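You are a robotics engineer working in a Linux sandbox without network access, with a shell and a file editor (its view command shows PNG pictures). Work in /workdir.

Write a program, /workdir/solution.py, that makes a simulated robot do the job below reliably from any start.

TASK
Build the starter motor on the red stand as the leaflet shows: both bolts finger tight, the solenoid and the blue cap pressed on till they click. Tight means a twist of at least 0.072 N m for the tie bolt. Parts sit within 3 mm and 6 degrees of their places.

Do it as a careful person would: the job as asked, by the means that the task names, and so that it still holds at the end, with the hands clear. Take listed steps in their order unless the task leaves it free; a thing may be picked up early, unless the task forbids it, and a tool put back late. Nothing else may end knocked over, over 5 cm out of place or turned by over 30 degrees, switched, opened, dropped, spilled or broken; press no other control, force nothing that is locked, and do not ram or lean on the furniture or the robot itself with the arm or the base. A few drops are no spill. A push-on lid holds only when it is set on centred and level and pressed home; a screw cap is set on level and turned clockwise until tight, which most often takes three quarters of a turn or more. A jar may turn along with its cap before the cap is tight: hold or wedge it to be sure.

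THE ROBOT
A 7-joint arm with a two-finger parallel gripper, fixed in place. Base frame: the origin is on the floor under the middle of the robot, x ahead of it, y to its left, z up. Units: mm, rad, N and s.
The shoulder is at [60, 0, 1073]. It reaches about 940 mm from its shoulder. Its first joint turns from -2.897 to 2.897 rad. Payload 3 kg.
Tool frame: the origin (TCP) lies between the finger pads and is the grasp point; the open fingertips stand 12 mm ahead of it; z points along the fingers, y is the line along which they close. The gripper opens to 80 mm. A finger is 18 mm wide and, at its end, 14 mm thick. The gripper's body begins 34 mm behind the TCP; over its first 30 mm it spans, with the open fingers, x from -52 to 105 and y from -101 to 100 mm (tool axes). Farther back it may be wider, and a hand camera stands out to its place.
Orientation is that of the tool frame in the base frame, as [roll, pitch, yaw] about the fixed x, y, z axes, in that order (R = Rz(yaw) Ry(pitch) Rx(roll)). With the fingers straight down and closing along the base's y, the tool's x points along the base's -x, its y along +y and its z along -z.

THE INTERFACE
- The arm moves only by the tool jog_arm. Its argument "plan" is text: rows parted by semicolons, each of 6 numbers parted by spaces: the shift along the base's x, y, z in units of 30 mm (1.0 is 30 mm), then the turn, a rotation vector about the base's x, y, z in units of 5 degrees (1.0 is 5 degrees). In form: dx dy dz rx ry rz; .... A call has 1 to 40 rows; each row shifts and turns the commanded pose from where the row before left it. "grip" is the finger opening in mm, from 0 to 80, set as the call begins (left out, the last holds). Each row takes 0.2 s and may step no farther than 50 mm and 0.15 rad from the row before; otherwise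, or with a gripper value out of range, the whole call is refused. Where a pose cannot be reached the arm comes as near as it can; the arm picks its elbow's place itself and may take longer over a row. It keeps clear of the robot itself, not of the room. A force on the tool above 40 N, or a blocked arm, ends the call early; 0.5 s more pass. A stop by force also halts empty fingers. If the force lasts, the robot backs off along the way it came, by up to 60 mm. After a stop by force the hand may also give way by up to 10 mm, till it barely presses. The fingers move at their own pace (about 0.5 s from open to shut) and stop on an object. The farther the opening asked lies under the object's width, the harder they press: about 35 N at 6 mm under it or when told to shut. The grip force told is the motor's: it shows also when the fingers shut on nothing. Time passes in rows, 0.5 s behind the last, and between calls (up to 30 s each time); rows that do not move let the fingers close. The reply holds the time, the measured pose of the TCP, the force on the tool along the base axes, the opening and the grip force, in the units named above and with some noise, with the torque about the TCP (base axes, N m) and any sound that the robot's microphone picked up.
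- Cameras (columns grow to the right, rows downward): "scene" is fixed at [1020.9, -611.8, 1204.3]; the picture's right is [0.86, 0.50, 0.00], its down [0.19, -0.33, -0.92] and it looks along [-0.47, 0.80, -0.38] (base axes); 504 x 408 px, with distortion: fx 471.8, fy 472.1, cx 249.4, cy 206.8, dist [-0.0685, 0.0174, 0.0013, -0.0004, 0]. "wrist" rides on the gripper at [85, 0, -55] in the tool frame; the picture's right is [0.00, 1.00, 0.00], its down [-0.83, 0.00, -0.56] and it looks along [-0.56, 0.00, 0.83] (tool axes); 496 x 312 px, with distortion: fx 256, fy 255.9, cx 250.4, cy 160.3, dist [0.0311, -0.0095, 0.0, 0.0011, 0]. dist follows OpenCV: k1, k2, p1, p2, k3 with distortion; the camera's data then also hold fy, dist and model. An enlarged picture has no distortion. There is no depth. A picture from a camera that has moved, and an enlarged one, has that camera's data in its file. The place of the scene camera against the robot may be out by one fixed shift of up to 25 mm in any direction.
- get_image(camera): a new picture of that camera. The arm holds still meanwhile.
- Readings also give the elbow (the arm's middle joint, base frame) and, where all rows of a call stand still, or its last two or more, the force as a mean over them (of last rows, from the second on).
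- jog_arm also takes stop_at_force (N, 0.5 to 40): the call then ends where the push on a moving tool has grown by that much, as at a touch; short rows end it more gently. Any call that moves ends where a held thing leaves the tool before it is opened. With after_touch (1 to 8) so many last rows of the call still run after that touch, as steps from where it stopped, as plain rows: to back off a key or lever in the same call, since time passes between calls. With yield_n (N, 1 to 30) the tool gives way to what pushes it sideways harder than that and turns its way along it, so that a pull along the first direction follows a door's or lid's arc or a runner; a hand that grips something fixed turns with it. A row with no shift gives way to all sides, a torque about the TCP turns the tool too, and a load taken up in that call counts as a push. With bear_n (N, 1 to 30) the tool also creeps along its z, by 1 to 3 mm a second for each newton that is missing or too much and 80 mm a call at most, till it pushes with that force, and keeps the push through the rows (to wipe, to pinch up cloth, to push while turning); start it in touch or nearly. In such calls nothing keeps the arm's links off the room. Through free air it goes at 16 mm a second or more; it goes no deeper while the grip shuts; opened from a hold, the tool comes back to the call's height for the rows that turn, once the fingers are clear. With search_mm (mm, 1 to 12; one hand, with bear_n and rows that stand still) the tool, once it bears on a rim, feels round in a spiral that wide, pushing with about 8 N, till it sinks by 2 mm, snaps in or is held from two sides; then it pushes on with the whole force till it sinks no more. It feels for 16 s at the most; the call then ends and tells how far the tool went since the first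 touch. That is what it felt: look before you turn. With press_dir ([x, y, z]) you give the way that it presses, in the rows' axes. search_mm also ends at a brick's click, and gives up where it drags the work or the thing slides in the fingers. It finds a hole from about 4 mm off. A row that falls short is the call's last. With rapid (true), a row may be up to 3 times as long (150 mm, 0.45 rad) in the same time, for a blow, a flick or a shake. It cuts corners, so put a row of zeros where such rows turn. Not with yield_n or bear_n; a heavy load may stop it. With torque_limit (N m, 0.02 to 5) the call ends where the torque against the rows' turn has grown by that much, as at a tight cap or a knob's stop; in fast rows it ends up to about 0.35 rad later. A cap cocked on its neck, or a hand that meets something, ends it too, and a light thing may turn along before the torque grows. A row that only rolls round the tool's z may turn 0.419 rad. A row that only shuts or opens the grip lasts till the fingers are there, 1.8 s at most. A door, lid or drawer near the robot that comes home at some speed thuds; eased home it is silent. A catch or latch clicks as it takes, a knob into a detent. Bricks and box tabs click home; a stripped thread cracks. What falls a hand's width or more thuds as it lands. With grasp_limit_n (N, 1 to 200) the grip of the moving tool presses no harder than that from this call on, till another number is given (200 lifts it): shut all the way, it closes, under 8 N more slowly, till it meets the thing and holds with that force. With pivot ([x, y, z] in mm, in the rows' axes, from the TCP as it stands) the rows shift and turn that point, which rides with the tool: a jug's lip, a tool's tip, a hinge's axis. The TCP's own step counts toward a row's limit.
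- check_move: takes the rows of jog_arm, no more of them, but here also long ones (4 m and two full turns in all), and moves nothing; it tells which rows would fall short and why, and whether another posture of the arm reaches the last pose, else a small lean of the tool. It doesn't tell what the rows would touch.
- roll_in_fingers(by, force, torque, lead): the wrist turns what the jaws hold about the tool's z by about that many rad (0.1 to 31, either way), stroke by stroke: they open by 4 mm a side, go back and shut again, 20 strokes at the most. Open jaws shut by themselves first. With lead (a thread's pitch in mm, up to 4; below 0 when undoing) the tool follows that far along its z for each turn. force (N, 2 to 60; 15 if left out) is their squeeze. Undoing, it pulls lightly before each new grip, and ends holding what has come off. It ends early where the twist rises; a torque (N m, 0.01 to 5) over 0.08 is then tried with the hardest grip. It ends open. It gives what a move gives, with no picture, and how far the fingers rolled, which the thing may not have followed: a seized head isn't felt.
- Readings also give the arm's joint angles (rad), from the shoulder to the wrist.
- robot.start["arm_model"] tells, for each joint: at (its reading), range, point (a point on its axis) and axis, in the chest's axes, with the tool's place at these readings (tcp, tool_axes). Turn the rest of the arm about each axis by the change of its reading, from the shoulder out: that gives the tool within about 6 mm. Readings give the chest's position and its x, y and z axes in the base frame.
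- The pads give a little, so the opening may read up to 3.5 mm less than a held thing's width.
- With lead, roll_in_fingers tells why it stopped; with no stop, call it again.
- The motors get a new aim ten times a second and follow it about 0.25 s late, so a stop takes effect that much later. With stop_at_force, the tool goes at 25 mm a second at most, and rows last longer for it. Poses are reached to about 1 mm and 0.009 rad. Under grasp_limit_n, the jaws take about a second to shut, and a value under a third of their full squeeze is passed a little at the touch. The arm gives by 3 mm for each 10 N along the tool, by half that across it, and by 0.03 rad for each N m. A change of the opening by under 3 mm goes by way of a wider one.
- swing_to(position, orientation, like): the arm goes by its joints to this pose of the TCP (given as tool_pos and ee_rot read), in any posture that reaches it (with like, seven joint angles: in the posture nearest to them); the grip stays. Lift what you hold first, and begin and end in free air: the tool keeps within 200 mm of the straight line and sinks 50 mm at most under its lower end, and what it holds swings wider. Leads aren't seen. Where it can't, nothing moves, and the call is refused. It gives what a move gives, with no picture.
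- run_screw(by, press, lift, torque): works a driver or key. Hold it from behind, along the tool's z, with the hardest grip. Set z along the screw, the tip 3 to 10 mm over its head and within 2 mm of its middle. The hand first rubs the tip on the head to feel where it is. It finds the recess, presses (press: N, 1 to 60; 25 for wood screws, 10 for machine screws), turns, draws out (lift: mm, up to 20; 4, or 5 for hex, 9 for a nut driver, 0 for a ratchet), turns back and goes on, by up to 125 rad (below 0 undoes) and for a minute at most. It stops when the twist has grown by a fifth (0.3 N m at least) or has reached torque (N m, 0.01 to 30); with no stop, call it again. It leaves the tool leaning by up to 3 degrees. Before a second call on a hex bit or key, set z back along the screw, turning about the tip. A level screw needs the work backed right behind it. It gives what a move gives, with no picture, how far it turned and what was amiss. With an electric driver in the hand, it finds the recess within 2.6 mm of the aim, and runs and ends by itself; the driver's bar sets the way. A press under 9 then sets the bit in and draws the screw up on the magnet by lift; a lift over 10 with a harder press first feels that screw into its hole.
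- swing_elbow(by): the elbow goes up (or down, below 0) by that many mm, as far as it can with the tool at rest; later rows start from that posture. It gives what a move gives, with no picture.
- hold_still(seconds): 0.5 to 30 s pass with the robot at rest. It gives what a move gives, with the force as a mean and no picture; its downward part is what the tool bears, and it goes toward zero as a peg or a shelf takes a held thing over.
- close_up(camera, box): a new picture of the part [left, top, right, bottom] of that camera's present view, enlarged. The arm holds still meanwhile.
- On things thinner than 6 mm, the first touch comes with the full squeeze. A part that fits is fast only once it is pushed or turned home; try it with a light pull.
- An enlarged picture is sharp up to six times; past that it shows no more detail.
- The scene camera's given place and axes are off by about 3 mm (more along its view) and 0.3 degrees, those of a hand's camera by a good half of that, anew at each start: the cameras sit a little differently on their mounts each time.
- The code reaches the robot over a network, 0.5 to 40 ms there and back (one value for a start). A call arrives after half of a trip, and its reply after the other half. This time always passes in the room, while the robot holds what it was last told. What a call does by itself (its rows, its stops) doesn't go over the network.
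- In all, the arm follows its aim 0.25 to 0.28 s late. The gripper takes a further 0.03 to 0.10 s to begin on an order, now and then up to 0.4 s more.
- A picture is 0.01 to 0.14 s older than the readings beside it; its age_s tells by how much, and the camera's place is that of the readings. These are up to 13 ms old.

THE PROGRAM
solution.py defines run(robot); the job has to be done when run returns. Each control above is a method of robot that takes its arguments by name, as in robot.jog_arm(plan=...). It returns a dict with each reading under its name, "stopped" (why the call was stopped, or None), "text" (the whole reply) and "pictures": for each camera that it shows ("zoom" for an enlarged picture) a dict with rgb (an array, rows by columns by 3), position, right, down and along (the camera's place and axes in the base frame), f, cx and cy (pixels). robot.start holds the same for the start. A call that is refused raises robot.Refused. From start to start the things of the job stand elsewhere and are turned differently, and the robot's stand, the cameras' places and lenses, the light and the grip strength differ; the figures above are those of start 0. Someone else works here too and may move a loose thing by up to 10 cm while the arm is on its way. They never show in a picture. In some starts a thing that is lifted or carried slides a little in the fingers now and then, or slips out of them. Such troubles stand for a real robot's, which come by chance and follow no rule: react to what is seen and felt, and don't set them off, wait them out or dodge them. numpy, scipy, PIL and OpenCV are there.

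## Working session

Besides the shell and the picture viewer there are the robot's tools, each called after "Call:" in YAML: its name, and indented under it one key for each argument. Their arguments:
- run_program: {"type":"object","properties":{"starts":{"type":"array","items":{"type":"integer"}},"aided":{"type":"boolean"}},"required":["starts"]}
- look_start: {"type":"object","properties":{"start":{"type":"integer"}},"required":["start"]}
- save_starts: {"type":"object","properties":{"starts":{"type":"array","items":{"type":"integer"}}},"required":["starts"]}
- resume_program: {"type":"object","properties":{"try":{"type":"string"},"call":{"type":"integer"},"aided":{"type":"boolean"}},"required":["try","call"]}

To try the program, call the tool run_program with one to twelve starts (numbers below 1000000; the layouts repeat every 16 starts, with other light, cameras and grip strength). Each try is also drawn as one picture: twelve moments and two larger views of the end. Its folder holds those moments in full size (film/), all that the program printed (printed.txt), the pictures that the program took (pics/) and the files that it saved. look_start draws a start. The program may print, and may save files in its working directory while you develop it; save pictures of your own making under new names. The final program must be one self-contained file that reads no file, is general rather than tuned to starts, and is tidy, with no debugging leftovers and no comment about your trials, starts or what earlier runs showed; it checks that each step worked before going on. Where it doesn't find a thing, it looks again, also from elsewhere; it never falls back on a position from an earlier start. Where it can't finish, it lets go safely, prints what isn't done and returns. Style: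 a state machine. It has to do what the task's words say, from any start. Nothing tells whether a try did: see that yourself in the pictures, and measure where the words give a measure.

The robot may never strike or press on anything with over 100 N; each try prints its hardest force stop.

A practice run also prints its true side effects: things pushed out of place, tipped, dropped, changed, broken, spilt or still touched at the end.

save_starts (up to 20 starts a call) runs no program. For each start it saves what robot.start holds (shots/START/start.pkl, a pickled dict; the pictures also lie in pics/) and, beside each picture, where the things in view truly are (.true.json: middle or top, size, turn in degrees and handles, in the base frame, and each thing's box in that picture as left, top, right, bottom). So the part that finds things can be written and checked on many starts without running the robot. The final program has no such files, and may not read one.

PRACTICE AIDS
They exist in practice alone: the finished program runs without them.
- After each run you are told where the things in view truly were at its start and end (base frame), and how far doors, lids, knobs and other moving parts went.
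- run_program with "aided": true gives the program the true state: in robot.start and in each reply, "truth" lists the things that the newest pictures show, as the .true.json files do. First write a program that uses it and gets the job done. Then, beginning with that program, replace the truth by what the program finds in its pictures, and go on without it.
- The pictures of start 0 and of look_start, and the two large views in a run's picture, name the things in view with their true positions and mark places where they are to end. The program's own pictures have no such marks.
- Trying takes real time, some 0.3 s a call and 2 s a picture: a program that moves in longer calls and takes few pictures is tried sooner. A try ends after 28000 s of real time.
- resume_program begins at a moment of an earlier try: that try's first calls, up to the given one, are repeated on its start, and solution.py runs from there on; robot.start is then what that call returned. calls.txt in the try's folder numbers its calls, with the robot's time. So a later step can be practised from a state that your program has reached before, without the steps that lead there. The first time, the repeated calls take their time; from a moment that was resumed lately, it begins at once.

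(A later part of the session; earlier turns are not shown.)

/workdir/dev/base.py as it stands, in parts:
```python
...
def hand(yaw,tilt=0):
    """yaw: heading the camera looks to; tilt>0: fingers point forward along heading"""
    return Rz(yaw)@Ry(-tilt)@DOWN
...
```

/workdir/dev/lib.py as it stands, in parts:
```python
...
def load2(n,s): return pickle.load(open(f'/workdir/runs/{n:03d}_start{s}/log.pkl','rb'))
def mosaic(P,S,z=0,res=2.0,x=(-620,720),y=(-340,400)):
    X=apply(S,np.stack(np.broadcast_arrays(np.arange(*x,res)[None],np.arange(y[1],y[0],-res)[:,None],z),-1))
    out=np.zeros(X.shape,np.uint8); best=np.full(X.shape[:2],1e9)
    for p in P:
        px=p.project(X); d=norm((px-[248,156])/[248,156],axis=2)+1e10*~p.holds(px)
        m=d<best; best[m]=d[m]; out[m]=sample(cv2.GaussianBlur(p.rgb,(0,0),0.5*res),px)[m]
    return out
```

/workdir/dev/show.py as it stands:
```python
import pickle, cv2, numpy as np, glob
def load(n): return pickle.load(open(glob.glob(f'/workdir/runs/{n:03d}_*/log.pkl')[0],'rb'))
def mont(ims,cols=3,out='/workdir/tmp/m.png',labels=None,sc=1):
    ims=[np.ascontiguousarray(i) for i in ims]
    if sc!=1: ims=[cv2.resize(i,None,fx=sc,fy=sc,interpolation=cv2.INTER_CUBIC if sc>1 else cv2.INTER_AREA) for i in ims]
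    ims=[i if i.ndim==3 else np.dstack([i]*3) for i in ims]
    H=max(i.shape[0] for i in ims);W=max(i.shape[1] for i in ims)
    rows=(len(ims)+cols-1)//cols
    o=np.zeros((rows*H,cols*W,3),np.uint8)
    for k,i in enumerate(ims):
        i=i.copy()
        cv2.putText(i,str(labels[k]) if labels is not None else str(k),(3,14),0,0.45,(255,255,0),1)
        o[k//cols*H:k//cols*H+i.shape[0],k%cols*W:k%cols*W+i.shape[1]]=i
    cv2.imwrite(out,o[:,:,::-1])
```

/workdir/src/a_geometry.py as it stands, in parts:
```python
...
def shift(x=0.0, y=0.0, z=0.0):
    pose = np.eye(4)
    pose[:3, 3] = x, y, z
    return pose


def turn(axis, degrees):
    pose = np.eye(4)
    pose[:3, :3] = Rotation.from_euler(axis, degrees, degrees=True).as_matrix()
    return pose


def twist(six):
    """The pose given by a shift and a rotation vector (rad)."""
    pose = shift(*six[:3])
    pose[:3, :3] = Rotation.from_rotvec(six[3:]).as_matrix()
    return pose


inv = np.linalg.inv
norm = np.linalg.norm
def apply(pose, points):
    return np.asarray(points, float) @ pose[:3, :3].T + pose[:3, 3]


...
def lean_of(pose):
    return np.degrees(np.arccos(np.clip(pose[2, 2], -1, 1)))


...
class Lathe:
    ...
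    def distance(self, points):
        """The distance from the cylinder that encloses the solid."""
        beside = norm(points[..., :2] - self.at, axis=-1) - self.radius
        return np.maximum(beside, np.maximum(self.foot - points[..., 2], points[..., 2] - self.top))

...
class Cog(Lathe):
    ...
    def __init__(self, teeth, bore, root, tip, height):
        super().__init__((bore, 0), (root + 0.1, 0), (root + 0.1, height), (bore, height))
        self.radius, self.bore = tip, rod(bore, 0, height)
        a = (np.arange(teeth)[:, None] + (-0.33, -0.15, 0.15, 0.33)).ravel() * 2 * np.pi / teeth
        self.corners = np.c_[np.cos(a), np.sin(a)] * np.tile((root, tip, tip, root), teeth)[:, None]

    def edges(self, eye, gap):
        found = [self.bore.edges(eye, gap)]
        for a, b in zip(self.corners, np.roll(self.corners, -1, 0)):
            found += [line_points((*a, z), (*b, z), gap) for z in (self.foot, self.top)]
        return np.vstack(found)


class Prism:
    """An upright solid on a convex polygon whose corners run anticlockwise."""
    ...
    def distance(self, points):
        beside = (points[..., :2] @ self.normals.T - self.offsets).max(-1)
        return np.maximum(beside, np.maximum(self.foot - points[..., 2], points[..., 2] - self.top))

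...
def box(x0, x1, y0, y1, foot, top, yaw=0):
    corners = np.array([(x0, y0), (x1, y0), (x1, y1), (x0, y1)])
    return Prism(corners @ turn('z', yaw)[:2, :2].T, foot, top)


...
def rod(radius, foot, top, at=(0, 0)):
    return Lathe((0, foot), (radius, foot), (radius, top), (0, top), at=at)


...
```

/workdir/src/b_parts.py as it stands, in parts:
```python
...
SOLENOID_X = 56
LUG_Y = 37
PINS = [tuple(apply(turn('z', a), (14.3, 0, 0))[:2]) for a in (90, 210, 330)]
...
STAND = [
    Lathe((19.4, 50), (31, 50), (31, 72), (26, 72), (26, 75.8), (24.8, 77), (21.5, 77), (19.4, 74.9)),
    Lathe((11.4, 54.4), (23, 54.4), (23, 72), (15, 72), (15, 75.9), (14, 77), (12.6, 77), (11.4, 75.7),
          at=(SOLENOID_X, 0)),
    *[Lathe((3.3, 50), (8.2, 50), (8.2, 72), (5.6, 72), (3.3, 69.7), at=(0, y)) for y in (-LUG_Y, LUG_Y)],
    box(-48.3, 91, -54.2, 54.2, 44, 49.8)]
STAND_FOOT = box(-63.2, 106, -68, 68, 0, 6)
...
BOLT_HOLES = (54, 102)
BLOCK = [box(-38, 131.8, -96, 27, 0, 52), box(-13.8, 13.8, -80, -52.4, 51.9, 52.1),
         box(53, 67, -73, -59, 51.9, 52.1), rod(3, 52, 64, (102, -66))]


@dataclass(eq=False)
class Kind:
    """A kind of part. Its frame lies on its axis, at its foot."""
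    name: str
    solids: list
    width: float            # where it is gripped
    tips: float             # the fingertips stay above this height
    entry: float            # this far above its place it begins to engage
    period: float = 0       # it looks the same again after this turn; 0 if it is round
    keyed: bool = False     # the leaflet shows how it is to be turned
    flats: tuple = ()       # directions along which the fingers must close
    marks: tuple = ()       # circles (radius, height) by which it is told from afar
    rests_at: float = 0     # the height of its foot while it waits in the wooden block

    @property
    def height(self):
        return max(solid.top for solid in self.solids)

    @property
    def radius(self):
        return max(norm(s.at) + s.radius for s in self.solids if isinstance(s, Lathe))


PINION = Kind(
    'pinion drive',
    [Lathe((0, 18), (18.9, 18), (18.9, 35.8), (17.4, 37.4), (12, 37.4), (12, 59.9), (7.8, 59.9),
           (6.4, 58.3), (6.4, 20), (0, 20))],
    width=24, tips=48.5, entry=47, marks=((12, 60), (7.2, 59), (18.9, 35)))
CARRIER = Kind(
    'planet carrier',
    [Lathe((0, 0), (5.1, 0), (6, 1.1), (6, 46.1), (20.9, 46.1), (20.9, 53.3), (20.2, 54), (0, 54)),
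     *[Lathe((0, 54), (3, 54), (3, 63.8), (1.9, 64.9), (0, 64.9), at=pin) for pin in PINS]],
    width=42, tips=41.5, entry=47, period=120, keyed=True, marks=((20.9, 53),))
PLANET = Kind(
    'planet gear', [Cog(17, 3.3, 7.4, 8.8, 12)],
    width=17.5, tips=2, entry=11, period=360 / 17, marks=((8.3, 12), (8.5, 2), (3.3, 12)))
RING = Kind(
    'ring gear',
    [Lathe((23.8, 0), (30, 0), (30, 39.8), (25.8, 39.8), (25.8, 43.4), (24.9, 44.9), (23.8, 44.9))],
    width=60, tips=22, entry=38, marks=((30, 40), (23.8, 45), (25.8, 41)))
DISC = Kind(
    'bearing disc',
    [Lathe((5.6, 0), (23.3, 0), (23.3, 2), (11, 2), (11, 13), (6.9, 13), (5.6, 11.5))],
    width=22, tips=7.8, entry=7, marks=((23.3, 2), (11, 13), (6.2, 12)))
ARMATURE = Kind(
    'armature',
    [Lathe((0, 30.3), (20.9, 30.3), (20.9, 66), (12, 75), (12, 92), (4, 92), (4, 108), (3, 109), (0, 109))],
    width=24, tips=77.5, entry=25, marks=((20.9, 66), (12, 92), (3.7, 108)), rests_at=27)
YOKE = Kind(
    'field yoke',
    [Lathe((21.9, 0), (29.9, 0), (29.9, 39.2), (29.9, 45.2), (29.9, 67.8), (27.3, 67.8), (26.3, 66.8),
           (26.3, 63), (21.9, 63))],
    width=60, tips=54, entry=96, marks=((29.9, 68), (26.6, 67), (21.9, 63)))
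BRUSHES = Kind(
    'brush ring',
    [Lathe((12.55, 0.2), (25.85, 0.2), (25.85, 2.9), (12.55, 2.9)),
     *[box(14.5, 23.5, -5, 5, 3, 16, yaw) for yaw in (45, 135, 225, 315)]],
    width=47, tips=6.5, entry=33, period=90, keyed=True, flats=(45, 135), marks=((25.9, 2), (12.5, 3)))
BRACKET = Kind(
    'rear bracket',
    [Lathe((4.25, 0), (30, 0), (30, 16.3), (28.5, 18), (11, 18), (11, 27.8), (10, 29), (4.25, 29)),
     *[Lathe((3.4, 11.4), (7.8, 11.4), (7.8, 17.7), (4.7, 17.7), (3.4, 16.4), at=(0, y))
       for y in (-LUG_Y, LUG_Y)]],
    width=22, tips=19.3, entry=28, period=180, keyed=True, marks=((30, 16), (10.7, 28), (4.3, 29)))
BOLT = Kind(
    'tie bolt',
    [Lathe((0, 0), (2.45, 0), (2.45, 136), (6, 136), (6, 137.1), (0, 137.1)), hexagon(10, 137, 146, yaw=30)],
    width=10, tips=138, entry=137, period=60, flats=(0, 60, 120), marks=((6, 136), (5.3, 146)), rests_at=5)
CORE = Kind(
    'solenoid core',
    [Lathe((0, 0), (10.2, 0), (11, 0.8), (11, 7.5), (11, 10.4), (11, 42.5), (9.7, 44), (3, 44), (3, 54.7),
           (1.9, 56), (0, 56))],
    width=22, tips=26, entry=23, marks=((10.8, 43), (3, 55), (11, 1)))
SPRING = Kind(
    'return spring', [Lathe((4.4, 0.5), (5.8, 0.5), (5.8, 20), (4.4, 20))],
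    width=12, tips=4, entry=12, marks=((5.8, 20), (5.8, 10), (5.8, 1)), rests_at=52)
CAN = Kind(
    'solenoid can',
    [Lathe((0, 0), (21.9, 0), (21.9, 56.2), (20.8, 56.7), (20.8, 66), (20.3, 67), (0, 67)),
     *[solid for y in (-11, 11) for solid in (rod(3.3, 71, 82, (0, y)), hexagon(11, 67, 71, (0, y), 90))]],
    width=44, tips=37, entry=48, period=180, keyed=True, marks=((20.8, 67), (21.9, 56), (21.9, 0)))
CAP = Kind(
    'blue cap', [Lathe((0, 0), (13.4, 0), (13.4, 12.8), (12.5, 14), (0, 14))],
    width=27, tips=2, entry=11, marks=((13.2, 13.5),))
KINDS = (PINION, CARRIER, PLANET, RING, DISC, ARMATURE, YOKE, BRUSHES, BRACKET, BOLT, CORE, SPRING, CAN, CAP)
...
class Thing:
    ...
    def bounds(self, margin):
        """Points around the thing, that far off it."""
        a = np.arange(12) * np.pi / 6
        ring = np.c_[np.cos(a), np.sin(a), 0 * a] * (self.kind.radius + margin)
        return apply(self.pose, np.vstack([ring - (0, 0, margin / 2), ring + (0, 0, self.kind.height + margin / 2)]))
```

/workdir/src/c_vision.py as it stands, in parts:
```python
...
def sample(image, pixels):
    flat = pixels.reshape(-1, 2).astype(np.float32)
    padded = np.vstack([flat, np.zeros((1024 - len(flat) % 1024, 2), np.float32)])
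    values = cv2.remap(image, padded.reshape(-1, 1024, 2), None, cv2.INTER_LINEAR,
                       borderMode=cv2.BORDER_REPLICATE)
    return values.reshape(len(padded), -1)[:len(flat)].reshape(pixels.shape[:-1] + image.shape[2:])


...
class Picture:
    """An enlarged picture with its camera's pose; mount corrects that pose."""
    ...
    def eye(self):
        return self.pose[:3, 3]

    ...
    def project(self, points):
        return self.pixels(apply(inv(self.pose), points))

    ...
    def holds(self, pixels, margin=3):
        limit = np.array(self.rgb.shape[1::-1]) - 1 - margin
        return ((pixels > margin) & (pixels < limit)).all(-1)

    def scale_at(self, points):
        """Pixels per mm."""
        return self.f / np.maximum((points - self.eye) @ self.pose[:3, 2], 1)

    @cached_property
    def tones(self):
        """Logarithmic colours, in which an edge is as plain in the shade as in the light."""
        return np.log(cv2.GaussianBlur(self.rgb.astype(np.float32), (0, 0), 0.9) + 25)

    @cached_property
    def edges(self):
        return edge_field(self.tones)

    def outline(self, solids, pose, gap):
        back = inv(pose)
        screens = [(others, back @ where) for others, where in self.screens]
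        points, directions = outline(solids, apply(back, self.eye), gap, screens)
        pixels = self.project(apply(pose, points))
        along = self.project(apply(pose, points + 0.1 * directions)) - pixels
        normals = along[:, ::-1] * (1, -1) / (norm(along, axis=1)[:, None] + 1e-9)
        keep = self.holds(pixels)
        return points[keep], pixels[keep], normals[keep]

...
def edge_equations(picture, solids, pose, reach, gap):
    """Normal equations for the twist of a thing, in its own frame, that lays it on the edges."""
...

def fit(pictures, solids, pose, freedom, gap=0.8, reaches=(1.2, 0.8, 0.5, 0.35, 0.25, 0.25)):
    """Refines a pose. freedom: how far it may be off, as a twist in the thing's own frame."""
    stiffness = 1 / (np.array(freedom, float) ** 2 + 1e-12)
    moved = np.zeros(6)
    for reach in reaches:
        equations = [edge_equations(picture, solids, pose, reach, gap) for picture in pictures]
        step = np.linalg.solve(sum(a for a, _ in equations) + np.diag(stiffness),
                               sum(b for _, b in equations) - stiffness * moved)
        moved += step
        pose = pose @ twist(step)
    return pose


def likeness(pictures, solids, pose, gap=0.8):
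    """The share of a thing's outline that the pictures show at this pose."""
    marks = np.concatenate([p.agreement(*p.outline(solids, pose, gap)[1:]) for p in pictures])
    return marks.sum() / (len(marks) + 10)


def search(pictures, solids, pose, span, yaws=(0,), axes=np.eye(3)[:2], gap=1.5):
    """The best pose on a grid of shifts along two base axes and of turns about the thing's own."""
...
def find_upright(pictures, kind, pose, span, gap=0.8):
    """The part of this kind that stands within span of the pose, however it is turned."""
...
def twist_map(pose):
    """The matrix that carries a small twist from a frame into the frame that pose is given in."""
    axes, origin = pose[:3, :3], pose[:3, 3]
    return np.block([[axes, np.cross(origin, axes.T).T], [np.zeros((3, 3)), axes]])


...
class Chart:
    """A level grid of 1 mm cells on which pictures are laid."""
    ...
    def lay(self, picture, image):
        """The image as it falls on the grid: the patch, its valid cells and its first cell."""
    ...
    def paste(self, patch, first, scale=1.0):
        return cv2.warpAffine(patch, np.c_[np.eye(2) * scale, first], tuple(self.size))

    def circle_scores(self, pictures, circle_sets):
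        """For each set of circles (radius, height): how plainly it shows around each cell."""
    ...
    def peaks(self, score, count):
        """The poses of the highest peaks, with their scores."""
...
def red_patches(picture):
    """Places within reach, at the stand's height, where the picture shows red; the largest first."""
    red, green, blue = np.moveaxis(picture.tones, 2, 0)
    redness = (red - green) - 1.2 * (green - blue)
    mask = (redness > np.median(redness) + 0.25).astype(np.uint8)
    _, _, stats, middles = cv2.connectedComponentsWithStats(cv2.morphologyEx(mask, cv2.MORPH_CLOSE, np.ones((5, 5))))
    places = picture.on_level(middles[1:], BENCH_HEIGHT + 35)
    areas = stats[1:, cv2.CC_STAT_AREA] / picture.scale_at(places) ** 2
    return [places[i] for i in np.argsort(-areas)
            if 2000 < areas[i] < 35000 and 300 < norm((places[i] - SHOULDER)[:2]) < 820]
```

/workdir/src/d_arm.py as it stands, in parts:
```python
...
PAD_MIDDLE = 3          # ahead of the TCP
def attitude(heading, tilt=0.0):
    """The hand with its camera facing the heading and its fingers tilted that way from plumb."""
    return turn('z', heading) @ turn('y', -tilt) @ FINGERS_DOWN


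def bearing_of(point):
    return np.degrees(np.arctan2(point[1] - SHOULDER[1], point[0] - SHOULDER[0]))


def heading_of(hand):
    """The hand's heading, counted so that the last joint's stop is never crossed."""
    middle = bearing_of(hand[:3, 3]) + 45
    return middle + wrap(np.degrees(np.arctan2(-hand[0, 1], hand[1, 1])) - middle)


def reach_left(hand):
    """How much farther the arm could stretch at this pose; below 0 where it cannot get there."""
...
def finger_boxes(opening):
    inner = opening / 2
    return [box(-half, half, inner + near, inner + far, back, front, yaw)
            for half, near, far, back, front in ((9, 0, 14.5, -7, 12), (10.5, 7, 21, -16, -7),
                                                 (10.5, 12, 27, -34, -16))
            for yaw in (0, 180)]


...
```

```bash
cd /workdir/src; python3 - <<'E'
s=open('a_geometry.py').read()
s=s.replace('''        self.radius, self.bore = tip, rod(bore, 0, height)
''','''        self.radius, self.bore, self.blank = tip, rod(bore, 0, height), rod(tip - 0.4, 0, height)
''').replace('''        found = [self.bore.edges(eye, gap)]
''','''        found = [self.bore.edges(eye, gap)]
        if norm(eye) > 350:     # too far to see the teeth
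            return np.vstack([*found, self.blank.edges(eye, gap)])
''')
open('a_geometry.py','w').write(s)
s=open('c_vision.py').read()
i=s.index('def fit(pictures'); j=s.index('def likeness')
s=s[:i]+'''def fit(pictures, solids, pose, freedom, gap=0.8, reaches=(1.2, 0.8, 0.5, 0.35, 0.25), about=None):
    """Refines a pose. freedom: how far it may be off, as a twist in the frame about, or its own."""
    stiffness = 1 / (np.array(freedom, float) ** 2 + 1e-12)
    link = np.eye(6) if about is None else twist_map(inv(pose) @ about)
    moved = np.zeros(6)
    for reach in reaches:
        a, b = map(sum, zip(*(edge_equations(picture, solids, pose, reach, gap) for picture in pictures)))
        step = np.linalg.solve(link.T @ a @ link + np.diag(stiffness), link.T @ b - stiffness * moved)
        moved += step
        pose = pose @ twist(link @ step)
    return pose


'''+s[j:]
s=s.replace('''    def outline(self, solids, pose, gap):''','''    @cached_property
    def hues(self):
        """Per pixel: how much redder than green it is, and how much greener than blue."""
        return self.tones[..., :2] - self.tones[..., 1:]

    def outline(self, solids, pose, gap):''')
s=s.replace('''    red, green, blue = np.moveaxis(picture.tones, 2, 0)
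    redness = (red - green) - 1.2 * (green - blue)
''','''    redness = picture.hues @ (1, -1.2)
''')
open('c_vision.py','w').write(s)
s=open('b_parts.py').read()
s=s.replace("    entry: float ","    hue: tuple              # against that of the bench\n    entry: float ")
import re
for n,h in dict(PINION='STEEL',CARRIER='STEEL',PLANET='BRASS',RING='CREAM',DISC='BRASS',ARMATURE='COPPER',YOKE='STEEL',BRUSHES='COPPER',BRACKET='STEEL',BOLT='BRASS',CORE='STEEL',SPRING='RED',CAN='STEEL',CAP='BLUE').items():
    i=s.index('\n'+n+' = Kind'); j=s.index(' entry=',i); s=s[:j]+f' hue={h},'+s[j:]
s=s.replace('''@dataclass(eq=False)
class Kind''','''STEEL, BRASS, CREAM = (-0.1, -0.12), (-0.02, 0.24), (-0.04, 0.01)
COPPER, RED, BLUE = (0.16, 0.04), (0.5, -0.05), (-0.48, -0.6)


@dataclass(eq=False)
class Kind''').replace('(102, -66))]\n\n\nSTEEL','(102, -66))]\n\nSTEEL')
s+='''@dataclass
class Step:
    kind: Kind
    seat: tuple             # where the part's foot belongs, in the stand's frame
    fastening: str = ''


LEAFLET = [
    Step(PINION, (0, 0, 30)), Step(CARRIER, (0, 0, 44)), *[Step(PLANET, (*pin, 98)) for pin in PINS],
    Step(RING, (0, 0, 72)), Step(DISC, (0, 0, 110)), Step(ARMATURE, (0, 0, 98)), Step(YOKE, (0, 0, 112)),
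    Step(BRUSHES, (0, 0, 175)), Step(BRACKET, (0, 0, 180)),
    *[Step(BOLT, (0, y, 61.7), 'screw') for y in (LUG_Y, -LUG_Y)],
    Step(CORE, (SOLENOID_X, 0, 54.4)), Step(SPRING, (SOLENOID_X, 0, 98.4)),
    Step(CAN, (SOLENOID_X, 0, 72), 'press'), Step(CAP, (0, 0, 198), 'press')]


'''
open('b_parts.py','w').write(s)
E
cat > e_bench.py <<'E'
# ---------------------------------------------------------------------------- the bench

def box_points(solids, gap):
    """Points on the faces of boxes."""
    found = []
    for solid in solids:
        low, high = np.r_[solid.corners.min(0), solid.foot], np.r_[solid.corners.max(0), solid.top]
        grid = np.array(list(itertools.product(
            *(np.linspace(a, b, int((b - a) / gap) + 2) for a, b in zip(low, high)))))
        found.append(grid[((grid == low) | (grid == high)).any(1)])
    return np.vstack(found)


# The hand's body, the box on its back, the camera, the camera's stalk and the wrist.
HAND_POINTS = box_points([box(-21, 21, -102, 102, -100, -34), box(-52, -21, -19, 19, -100, -56),
                          box(74, 118, -16, 16, -95, -52), box(21, 74, -7, 7, -105, -72),
                          box(-45, 45, -95, 105, -170, -100)], 7)


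class Bench:
    """What is known of the bench and the things on it."""
    X_RANGE, Y_RANGE = (-520, 660), (-260, 340)     # the part that is searched, in the stand's frame

    def __init__(self, stand):
        self.stand, self.block, self.hue = stand, None, None
        self.chart = Chart(stand, self.X_RANGE, self.Y_RANGE)
        self.clutter, self.loose, self.fitted = [], [], []

    @property
    def height(self):
        return self.stand[2, 3]

    def fixtures(self):
        found = [([*STAND, STAND_FOOT], self.stand)]
        return found if self.block is None else [*found, (BLOCK, self.block)]

    def solids_near(self, point, distance, but=None):
        """What stands around a point, as (solids, pose)."""
        things = [(t.kind.solids, t.pose) for t in self.loose + self.fitted if t is not but]
        near = [([s for s in solids if s.distance(apply(inv(pose), point)) < distance], pose)
                for solids, pose in self.fixtures() + things]
        return [(solids, pose) for solids, pose in near if solids]

    def obstacles_near(self, point, distance, but=None):
        return [*self.solids_near(point, distance, but), (self.clutter, self.chart.frame)]

    def floors_at(self, point):
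        """The heights of the surfaces on which a thing may stand there, the highest first."""
        found = [self.height]
        for solid, pose in ((STAND_FOOT, self.stand), (STAND[-1], self.stand), (BLOCK[0], self.block)):
            if pose is not None and solid.distance(np.r_[apply(inv(pose), point)[:2], solid.top - 1]) < 0:
                found.append(self.height + solid.top)
        return found[::-1]

    def skyline(self, start, end, radius, but=None):
        """The height of the tallest thing within radius of the line from start to end."""
        track = np.linspace(start, end, int(norm(end - start) / 15) + 2)
        top = self.height
        for solids, pose in self.solids_near(start, np.inf, but):
            for solid in solids:
                ends = apply(pose, [(0, 0, solid.foot), (0, 0, solid.top)])[:, 2]
                track[:, 2] = ends.mean()
                if solid.distance(apply(inv(pose), track)).min() < radius:
                    top = max(top, ends.max() + 30 * np.sin(np.radians(lean_of(pose))))
        return top

    def crowding(self, hand, opening, obstacles):
        """The cost of the hand's nearness to other things at this pose; over 100 if it touches."""
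        cost = 0.0
        for points, margin in ((box_points(finger_boxes(opening), 3), 5), (HAND_POINTS, 16)):
            points = apply(hand, points)
            gaps = [points[:, 2].min() - self.height]
            for solids, pose in obstacles:
                local = apply(inv(pose), points)
                gaps += [solid.distance(local).min() for solid in solids]
            shortfall = np.maximum(1 - np.array(gaps) / margin, 0)
            cost += (margin * shortfall ** 2 + 100 * (shortfall > 1.02)).sum()
        return cost

    def hue_fits(self, pictures, thing):
        body = thing.kind.solids[0]
        a = np.arange(12) * np.pi / 6
        points = np.vstack([np.c_[0.85 * r * np.cos(a), 0.85 * r * np.sin(a), z + 0 * a]
                            for r, z in body.section if r > body.radius / 2])
        hues = [np.median(sample(p.hues, p.project(apply(thing.pose, points))), 0) for p in pictures]
        allowed = 0.14 + 0.2 * norm(thing.kind.hue) ** 2
        return min(norm(hue - self.hue - thing.kind.hue) for hue in hues) < allowed

    def views_of(self, pictures, thing):
        """The pictures that hold the thing, the nearest first."""
        views = [p for p in pictures if p.holds(p.project(thing.middle), 10)]
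        return sorted(views, key=lambda p: norm(p.eye - thing.middle))

    def candidates(self, pictures, kind, score, count):
        for value, pose in self.chart.peaks(score, count + 5):
            if not kind.rests_at:
                pose[2, 3] = self.floors_at(pose[:3, 3])[0]
            thing = Thing(kind, pose @ shift(z=kind.rests_at))
            views = self.views_of(pictures, thing)[:3]
            if value > 0.22 and views and (kind is ARMATURE or self.hue_fits(views, thing)):
                yield find_upright(views, kind, thing.pose, 4, 1.5)

    def find_block(self, pictures):
        """Finds the wooden block by the armature that stands in it."""
        circles = [(r, z + ARMATURE.rests_at) for r, z in ARMATURE.marks]
        score, = self.chart.circle_scores(pictures, [circles])
        for _, pose in self.chart.peaks(score, 6):
            views = self.views_of(pictures, Thing(ARMATURE, pose @ shift(45, -35)))[:3]
            if views:
                pose = search(views, BLOCK, pose, 5, np.arange(-12, 13, 2), gap=4)
                pose = fit(views, BLOCK, pose, (3, 3, 0, 0, 0, 0.03), 3, (2, 1.2, 0.8))
                if likeness(views, BLOCK, pose, 3) > 0.4:
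                    self.block = pose
                    self.loose += [Thing(ARMATURE, pose @ shift(z=ARMATURE.rests_at)),
                                   *(Thing(BOLT, pose @ shift(x, 0, BOLT.rests_at)) for x in BOLT_HOLES)]
                    return

    def find_things(self, pictures, wanted):
        """Adds those of the wanted parts (a list of kinds) that stand in the pictures."""
        kinds = [kind for kind in KINDS if kind in wanted]
        scores = self.chart.circle_scores(pictures, [[(r, z + k.rests_at) for r, z in k.marks] for k in kinds])
        found = [thing for kind, score in zip(kinds, scores)
                 for thing in self.candidates(pictures, kind, score, wanted.count(kind))]
        wanted = list(wanted)
        for thing in sorted(found, key=lambda thing: -thing.score):
            room = 0.6 * thing.kind.solids[0].radius
            if thing.kind in wanted and thing.score > 0.35 and not self.solids_near(thing.middle, room):
                wanted.remove(thing.kind)
                self.loose.append(thing)

    def find_clutter(self, pictures):
        """Takes whatever else covers the back of the bench for an obstacle."""
        bare, covered = np.zeros((2, *self.chart.size[::-1]), np.float32)
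        for picture in pictures:
            known = np.zeros(picture.rgb.shape[:2], np.uint8)
            shapes = [thing.bounds(5) for thing in self.loose]
            shapes += [apply(pose, box_points([s], 500)) for solids, pose in picture.screens
                       for s in solids if isinstance(s, Prism)]
            for points in shapes:
                if (picture.scale_at(points) < picture.f).all():
                    cv2.fillConvexPoly(known, cv2.convexHull(picture.project(points).astype(np.int32)), 1)
            wooden = norm(cv2.blur(picture.hues, (5, 5)) - self.hue, axis=2) < 0.09
            layers = (np.dstack([wooden, ~wooden]) * (1 - known[..., None])).astype(np.float32)
            patch, valid, first = self.chart.lay(picture, layers)
            laid = self.chart.paste(patch * valid[..., None], first)
            bare, covered = bare + laid[..., 0], covered + laid[..., 1]
        mask = (covered > 3 * bare + 0.5).astype(np.uint8)
        mask[:100 - self.Y_RANGE[0]] = 0
        mask = cv2.morphologyEx(mask, cv2.MORPH_OPEN, np.ones((11, 11)))
        contours, _ = cv2.findContours(mask, cv2.RETR_EXTERNAL, cv2.CHAIN_APPROX_SIMPLE)
        self.clutter = [Prism(cv2.convexHull(cv2.approxPolyDP(contour, 3, True))[:, 0], 0, 260)
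                        for contour in contours if cv2.contourArea(contour) > 2500]


# ---------------------------------------------------------------------------- planning

def grip_on(kind, heading, tilt):
    """The hand's pose in the part's frame."""
    t = np.radians(tilt)
    height = kind.tips + (12 - PAD_MIDDLE) * np.cos(t) + 9 * abs(np.sin(t))
    return shift(z=height) @ attitude(heading, tilt) @ shift(z=-PAD_MIDDLE)


def posture_cost(hand):
    spare = min(reach_left(hand), reach_left(shift(z=100) @ hand))
    return (1000 * (spare < 0) + max(0, 25 - spare) / 10
            + ((heading_of(hand) - bearing_of(hand[:3, 3]) - 10) / 70) ** 2)


def plan_placing(bench, thing, seat, grip):
    """The cost and the part's pose at its seat, turned so that the hand has the most room."""
    kind = thing.kind
    obstacles = bench.obstacles_near((seat @ grip)[:3, 3], 170, but=thing)
    options = []
    for yaw in np.arange(0, 360, kind.period if kind.keyed else 15):
        pose = seat @ turn('z', yaw)
        cost = posture_cost(pose @ grip)
        if cost < 1000:
            cost += bench.crowding(pose @ grip, kind.width + 5, obstacles)
        options.append((cost, pose))
    return min(options, key=lambda option: option[0])


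@dataclass
class Grasp:
    cost: float
    grip: np.ndarray        # the hand in the part's frame
    opening: float


def picking_options(bench, thing):
    """The ways to take a standing part, the cheapest first."""
    kind = thing.kind
    obstacles = bench.obstacles_near(apply(thing.pose, (0, 0, kind.tips)), 190, but=thing)
    headings = [flat + side for flat in kind.flats for side in (-90, 90)] or range(0, 360, 15)
    options = []
    for heading, tilt in itertools.product(headings, (0, 10, 20, 30, 40, 50, -15, -30)):
        grip = grip_on(kind, heading, tilt)
        cost = posture_cost(thing.pose @ grip) + abs(tilt) / 8 + (tilt / 25) ** 2
        if cost < 1000:
            options.append(min((Grasp(cost + extra + bench.crowding(thing.pose @ grip, opening, obstacles), grip, opening)
                                for opening, extra in ((kind.width + 14, 0), (kind.width + 6, 2))),
                               key=lambda grasp: grasp.cost))
    return sorted(options, key=lambda grasp: grasp.cost)


def plan_grasp(bench, thing, seat):
    """The grasp that serves best both for taking the part and for setting it on its seat."""
    best = Grasp(np.inf, None, 0)
    for option in picking_options(bench, thing)[:40]:
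        if option.cost < best.cost:
            option.cost += plan_placing(bench, thing, seat, option.grip)[0]
            best = min(best, option, key=lambda grasp: grasp.cost)
    return best


E
cd ../dev; cat > t_survey.py <<'E'
from lib import *
NM={'armature':'rewound armature','blue cap':'dust cap'}
ims=[]
for s in (0,2,3,4,6,7,12,13):
    D=load2(8,s); S,M=pickle.load(open(f'cal8_{s}.pkl','rb')); P=[Picture(p,M,[(finger_boxes(80),p['hand'])]) for p in D['log'] if p['tag']=='survey']; t0=time.time()
    b=Bench(S); p0=Picture([p for p in D['log'] if p['tag']=='cal'][0]); b.hue=np.median(p0.hues.reshape(-1,2),0)
    b.find_block(P)
    for p in P: p.screens+=b.fixtures()
    want=[st.kind for st in LEAFLET if st.kind not in(ARMATURE,BOLT)]
    b.find_things(P,want); b.find_clutter(P); txt=''; t1=time.time()
    for t in b.loose:
        tr=[x['centre'][:2] for x in D['truth'] if x['name']==NM.get(t.kind.name,t.kind.name)]
        e=min([norm(t.pose[:2,3]-x) for x in tr]+[999])
        txt+=f" {t.kind.name[:8]}:{t.score:.2f}"+(f'(ERR {e:.0f})' if e>3 and tr else '')
        c=picking_options(b,t)[0]
        if c.cost>8: txt+=f'[cost {c.cost:.0f} tilt {180-lean_of(c.grip):.0f}]'
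    print(s,b.hue,len(b.loose),round(t1-t0),round(time.time()-t1),txt)
    m=mosaic(P,S,res=3)
    for c in b.clutter: cv2.polylines(m,[np.int32(np.c_[c.corners[:,0]+100,660-c.corners[:,1]]/3)],True,(0,255,0))
    ims.append(m[:150])
mont(ims,3)
E
python3 t_survey.py
```

```text
Still running in the background as job /tmp/bash_jobs.1000/79113dd0bcbd (pid 1711).
```

View /workdir/tmp/m.png

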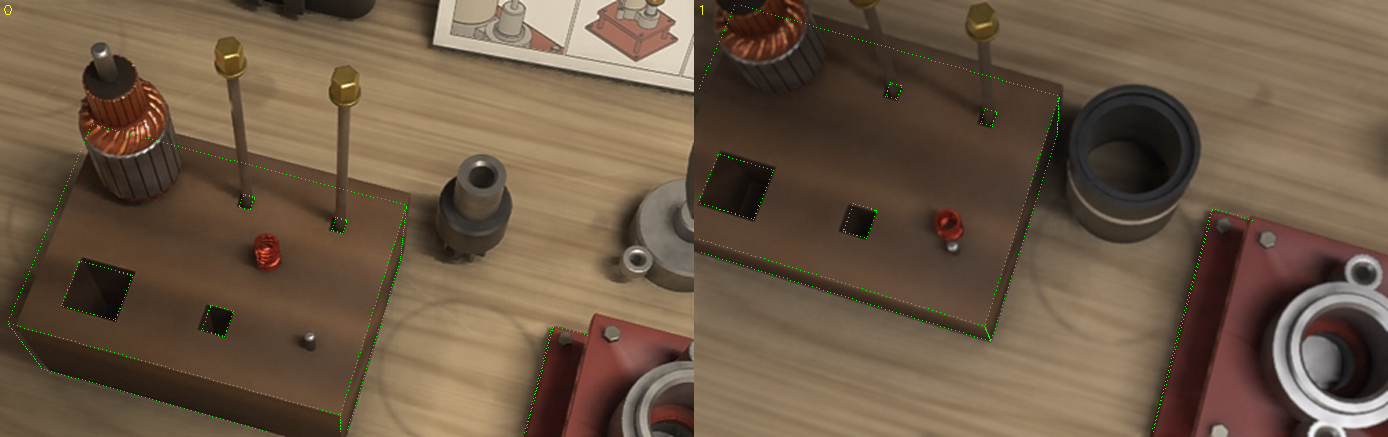

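```bash
cat /tmp/bash_jobs.1000/79113dd0bcbd/stdout | tail -50; cat /tmp/bash_jobs.1000/79113dd0bcbd/stderr | tail; cat /tmp/bash_jobs.1000/79113dd0bcbd/rc; ps aux | grep python | head
```

```text
0 [0.13 0.18] 16 64 18  armature:0.00 tie bolt:0.00 tie bolt:0.00 blue cap:0.91 rear bra:0.82 bearing :0.82 ring gea:0.78 solenoid:0.76 pinion d:0.67[cost 35 tilt 0] solenoid:0.65 brush ri:0.59 return s:0.57 planet c:0.54[cost 9 tilt 10] planet g:0.54[cost 51 tilt 15] planet g:0.46 planet g:0.45
2 [0.15 0.18] 16 47 16  armature:0.00 tie bolt:0.00 tie bolt:0.00 blue cap:0.90 rear bra:0.80 solenoid:0.79 bearing :0.79 field yo:0.78 ring gea:0.77 solenoid:0.69 brush ri:0.67 planet c:0.58 planet g:0.57[cost 20 tilt 0] planet g:0.56(ERR 3)[cost 372 tilt 40] return s:0.53 planet g:0.48
3 [0.15 0.23] 17 54 18  armature:0.00 tie bolt:0.00(ERR 3) tie bolt:0.00(ERR 3) blue cap:0.90 bearing :0.86 field yo:0.81 solenoid:0.77 ring gea:0.74 pinion d:0.71 planet c:0.70 rear bra:0.66 solenoid:0.60 return s:0.57 brush ri:0.56 planet g:0.53 planet g:0.45 planet g:0.44
4 [0.14 0.17] 16 78 20  armature:0.00 tie bolt:0.00(ERR 3) tie bolt:0.00 blue cap:0.88 rear bra:0.80 pinion d:0.77 bearing :0.75 solenoid:0.71 field yo:0.70 ring gea:0.70 planet g:0.65[cost 14 tilt 0] solenoid:0.59 planet c:0.53 brush ri:0.53 planet g:0.44 planet g:0.41
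6 [0.12 0.16] 17 57 19  armature:0.00 tie bolt:0.00(ERR 4) tie bolt:0.00(ERR 4) blue cap:0.91 bearing :0.83[cost 17 tilt 15] solenoid:0.78 field yo:0.77 ring gea:0.74 pinion d:0.73 planet c:0.66 planet g:0.66[cost 133 tilt 20] rear bra:0.64[cost 152 tilt 40] brush ri:0.63 solenoid:0.61 return s:0.61 planet g:0.56 planet g:0.52
7 [0.2  0.24] 17 65 19  armature:0.00 tie bolt:0.00 tie bolt:0.00 blue cap:0.90 rear bra:0.81 pinion d:0.79 bearing :0.76 solenoid:0.74 planet g:0.70[cost 140 tilt 10] ring gea:0.69 field yo:0.68 planet g:0.64[cost 17 tilt 0] planet g:0.64 solenoid:0.60 brush ri:0.58[cost 21 tilt 0] return s:0.50 planet c:0.50[cost 265 tilt 40]
12 [0.23 0.23] 16 63 20  armature:0.00 tie bolt:0.00(ERR 4) tie bolt:0.00(ERR 4) blue cap:0.89[cost 140 tilt 30] field yo:0.83 pinion d:0.82 bearing :0.79 rear bra:0.76 solenoid:0.76[cost 11 tilt 10] ring gea:0.75 return s:0.68 brush ri:0.68[cost 127 tilt 15] solenoid:0.65 planet c:0.62 planet g:0.58 planet g:0.38[cost 23 tilt 15]
13 [0.14 0.18] 16 71 19  armature:0.00 tie bolt:0.00 tie bolt:0.00 blue cap:0.91 bearing :0.79 rear bra:0.78 solenoid:0.76 ring gea:0.76 pinion d:0.71 field yo:0.69 solenoid:0.66 brush ri:0.63 return s:0.60 planet g:0.60(ERR 3)[cost 29 tilt 10] planet g:0.51 planet g:0.51
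0
agent     1748  0.0  0.0   4320  2564 ?        S    14:06   0:00 grep python
```

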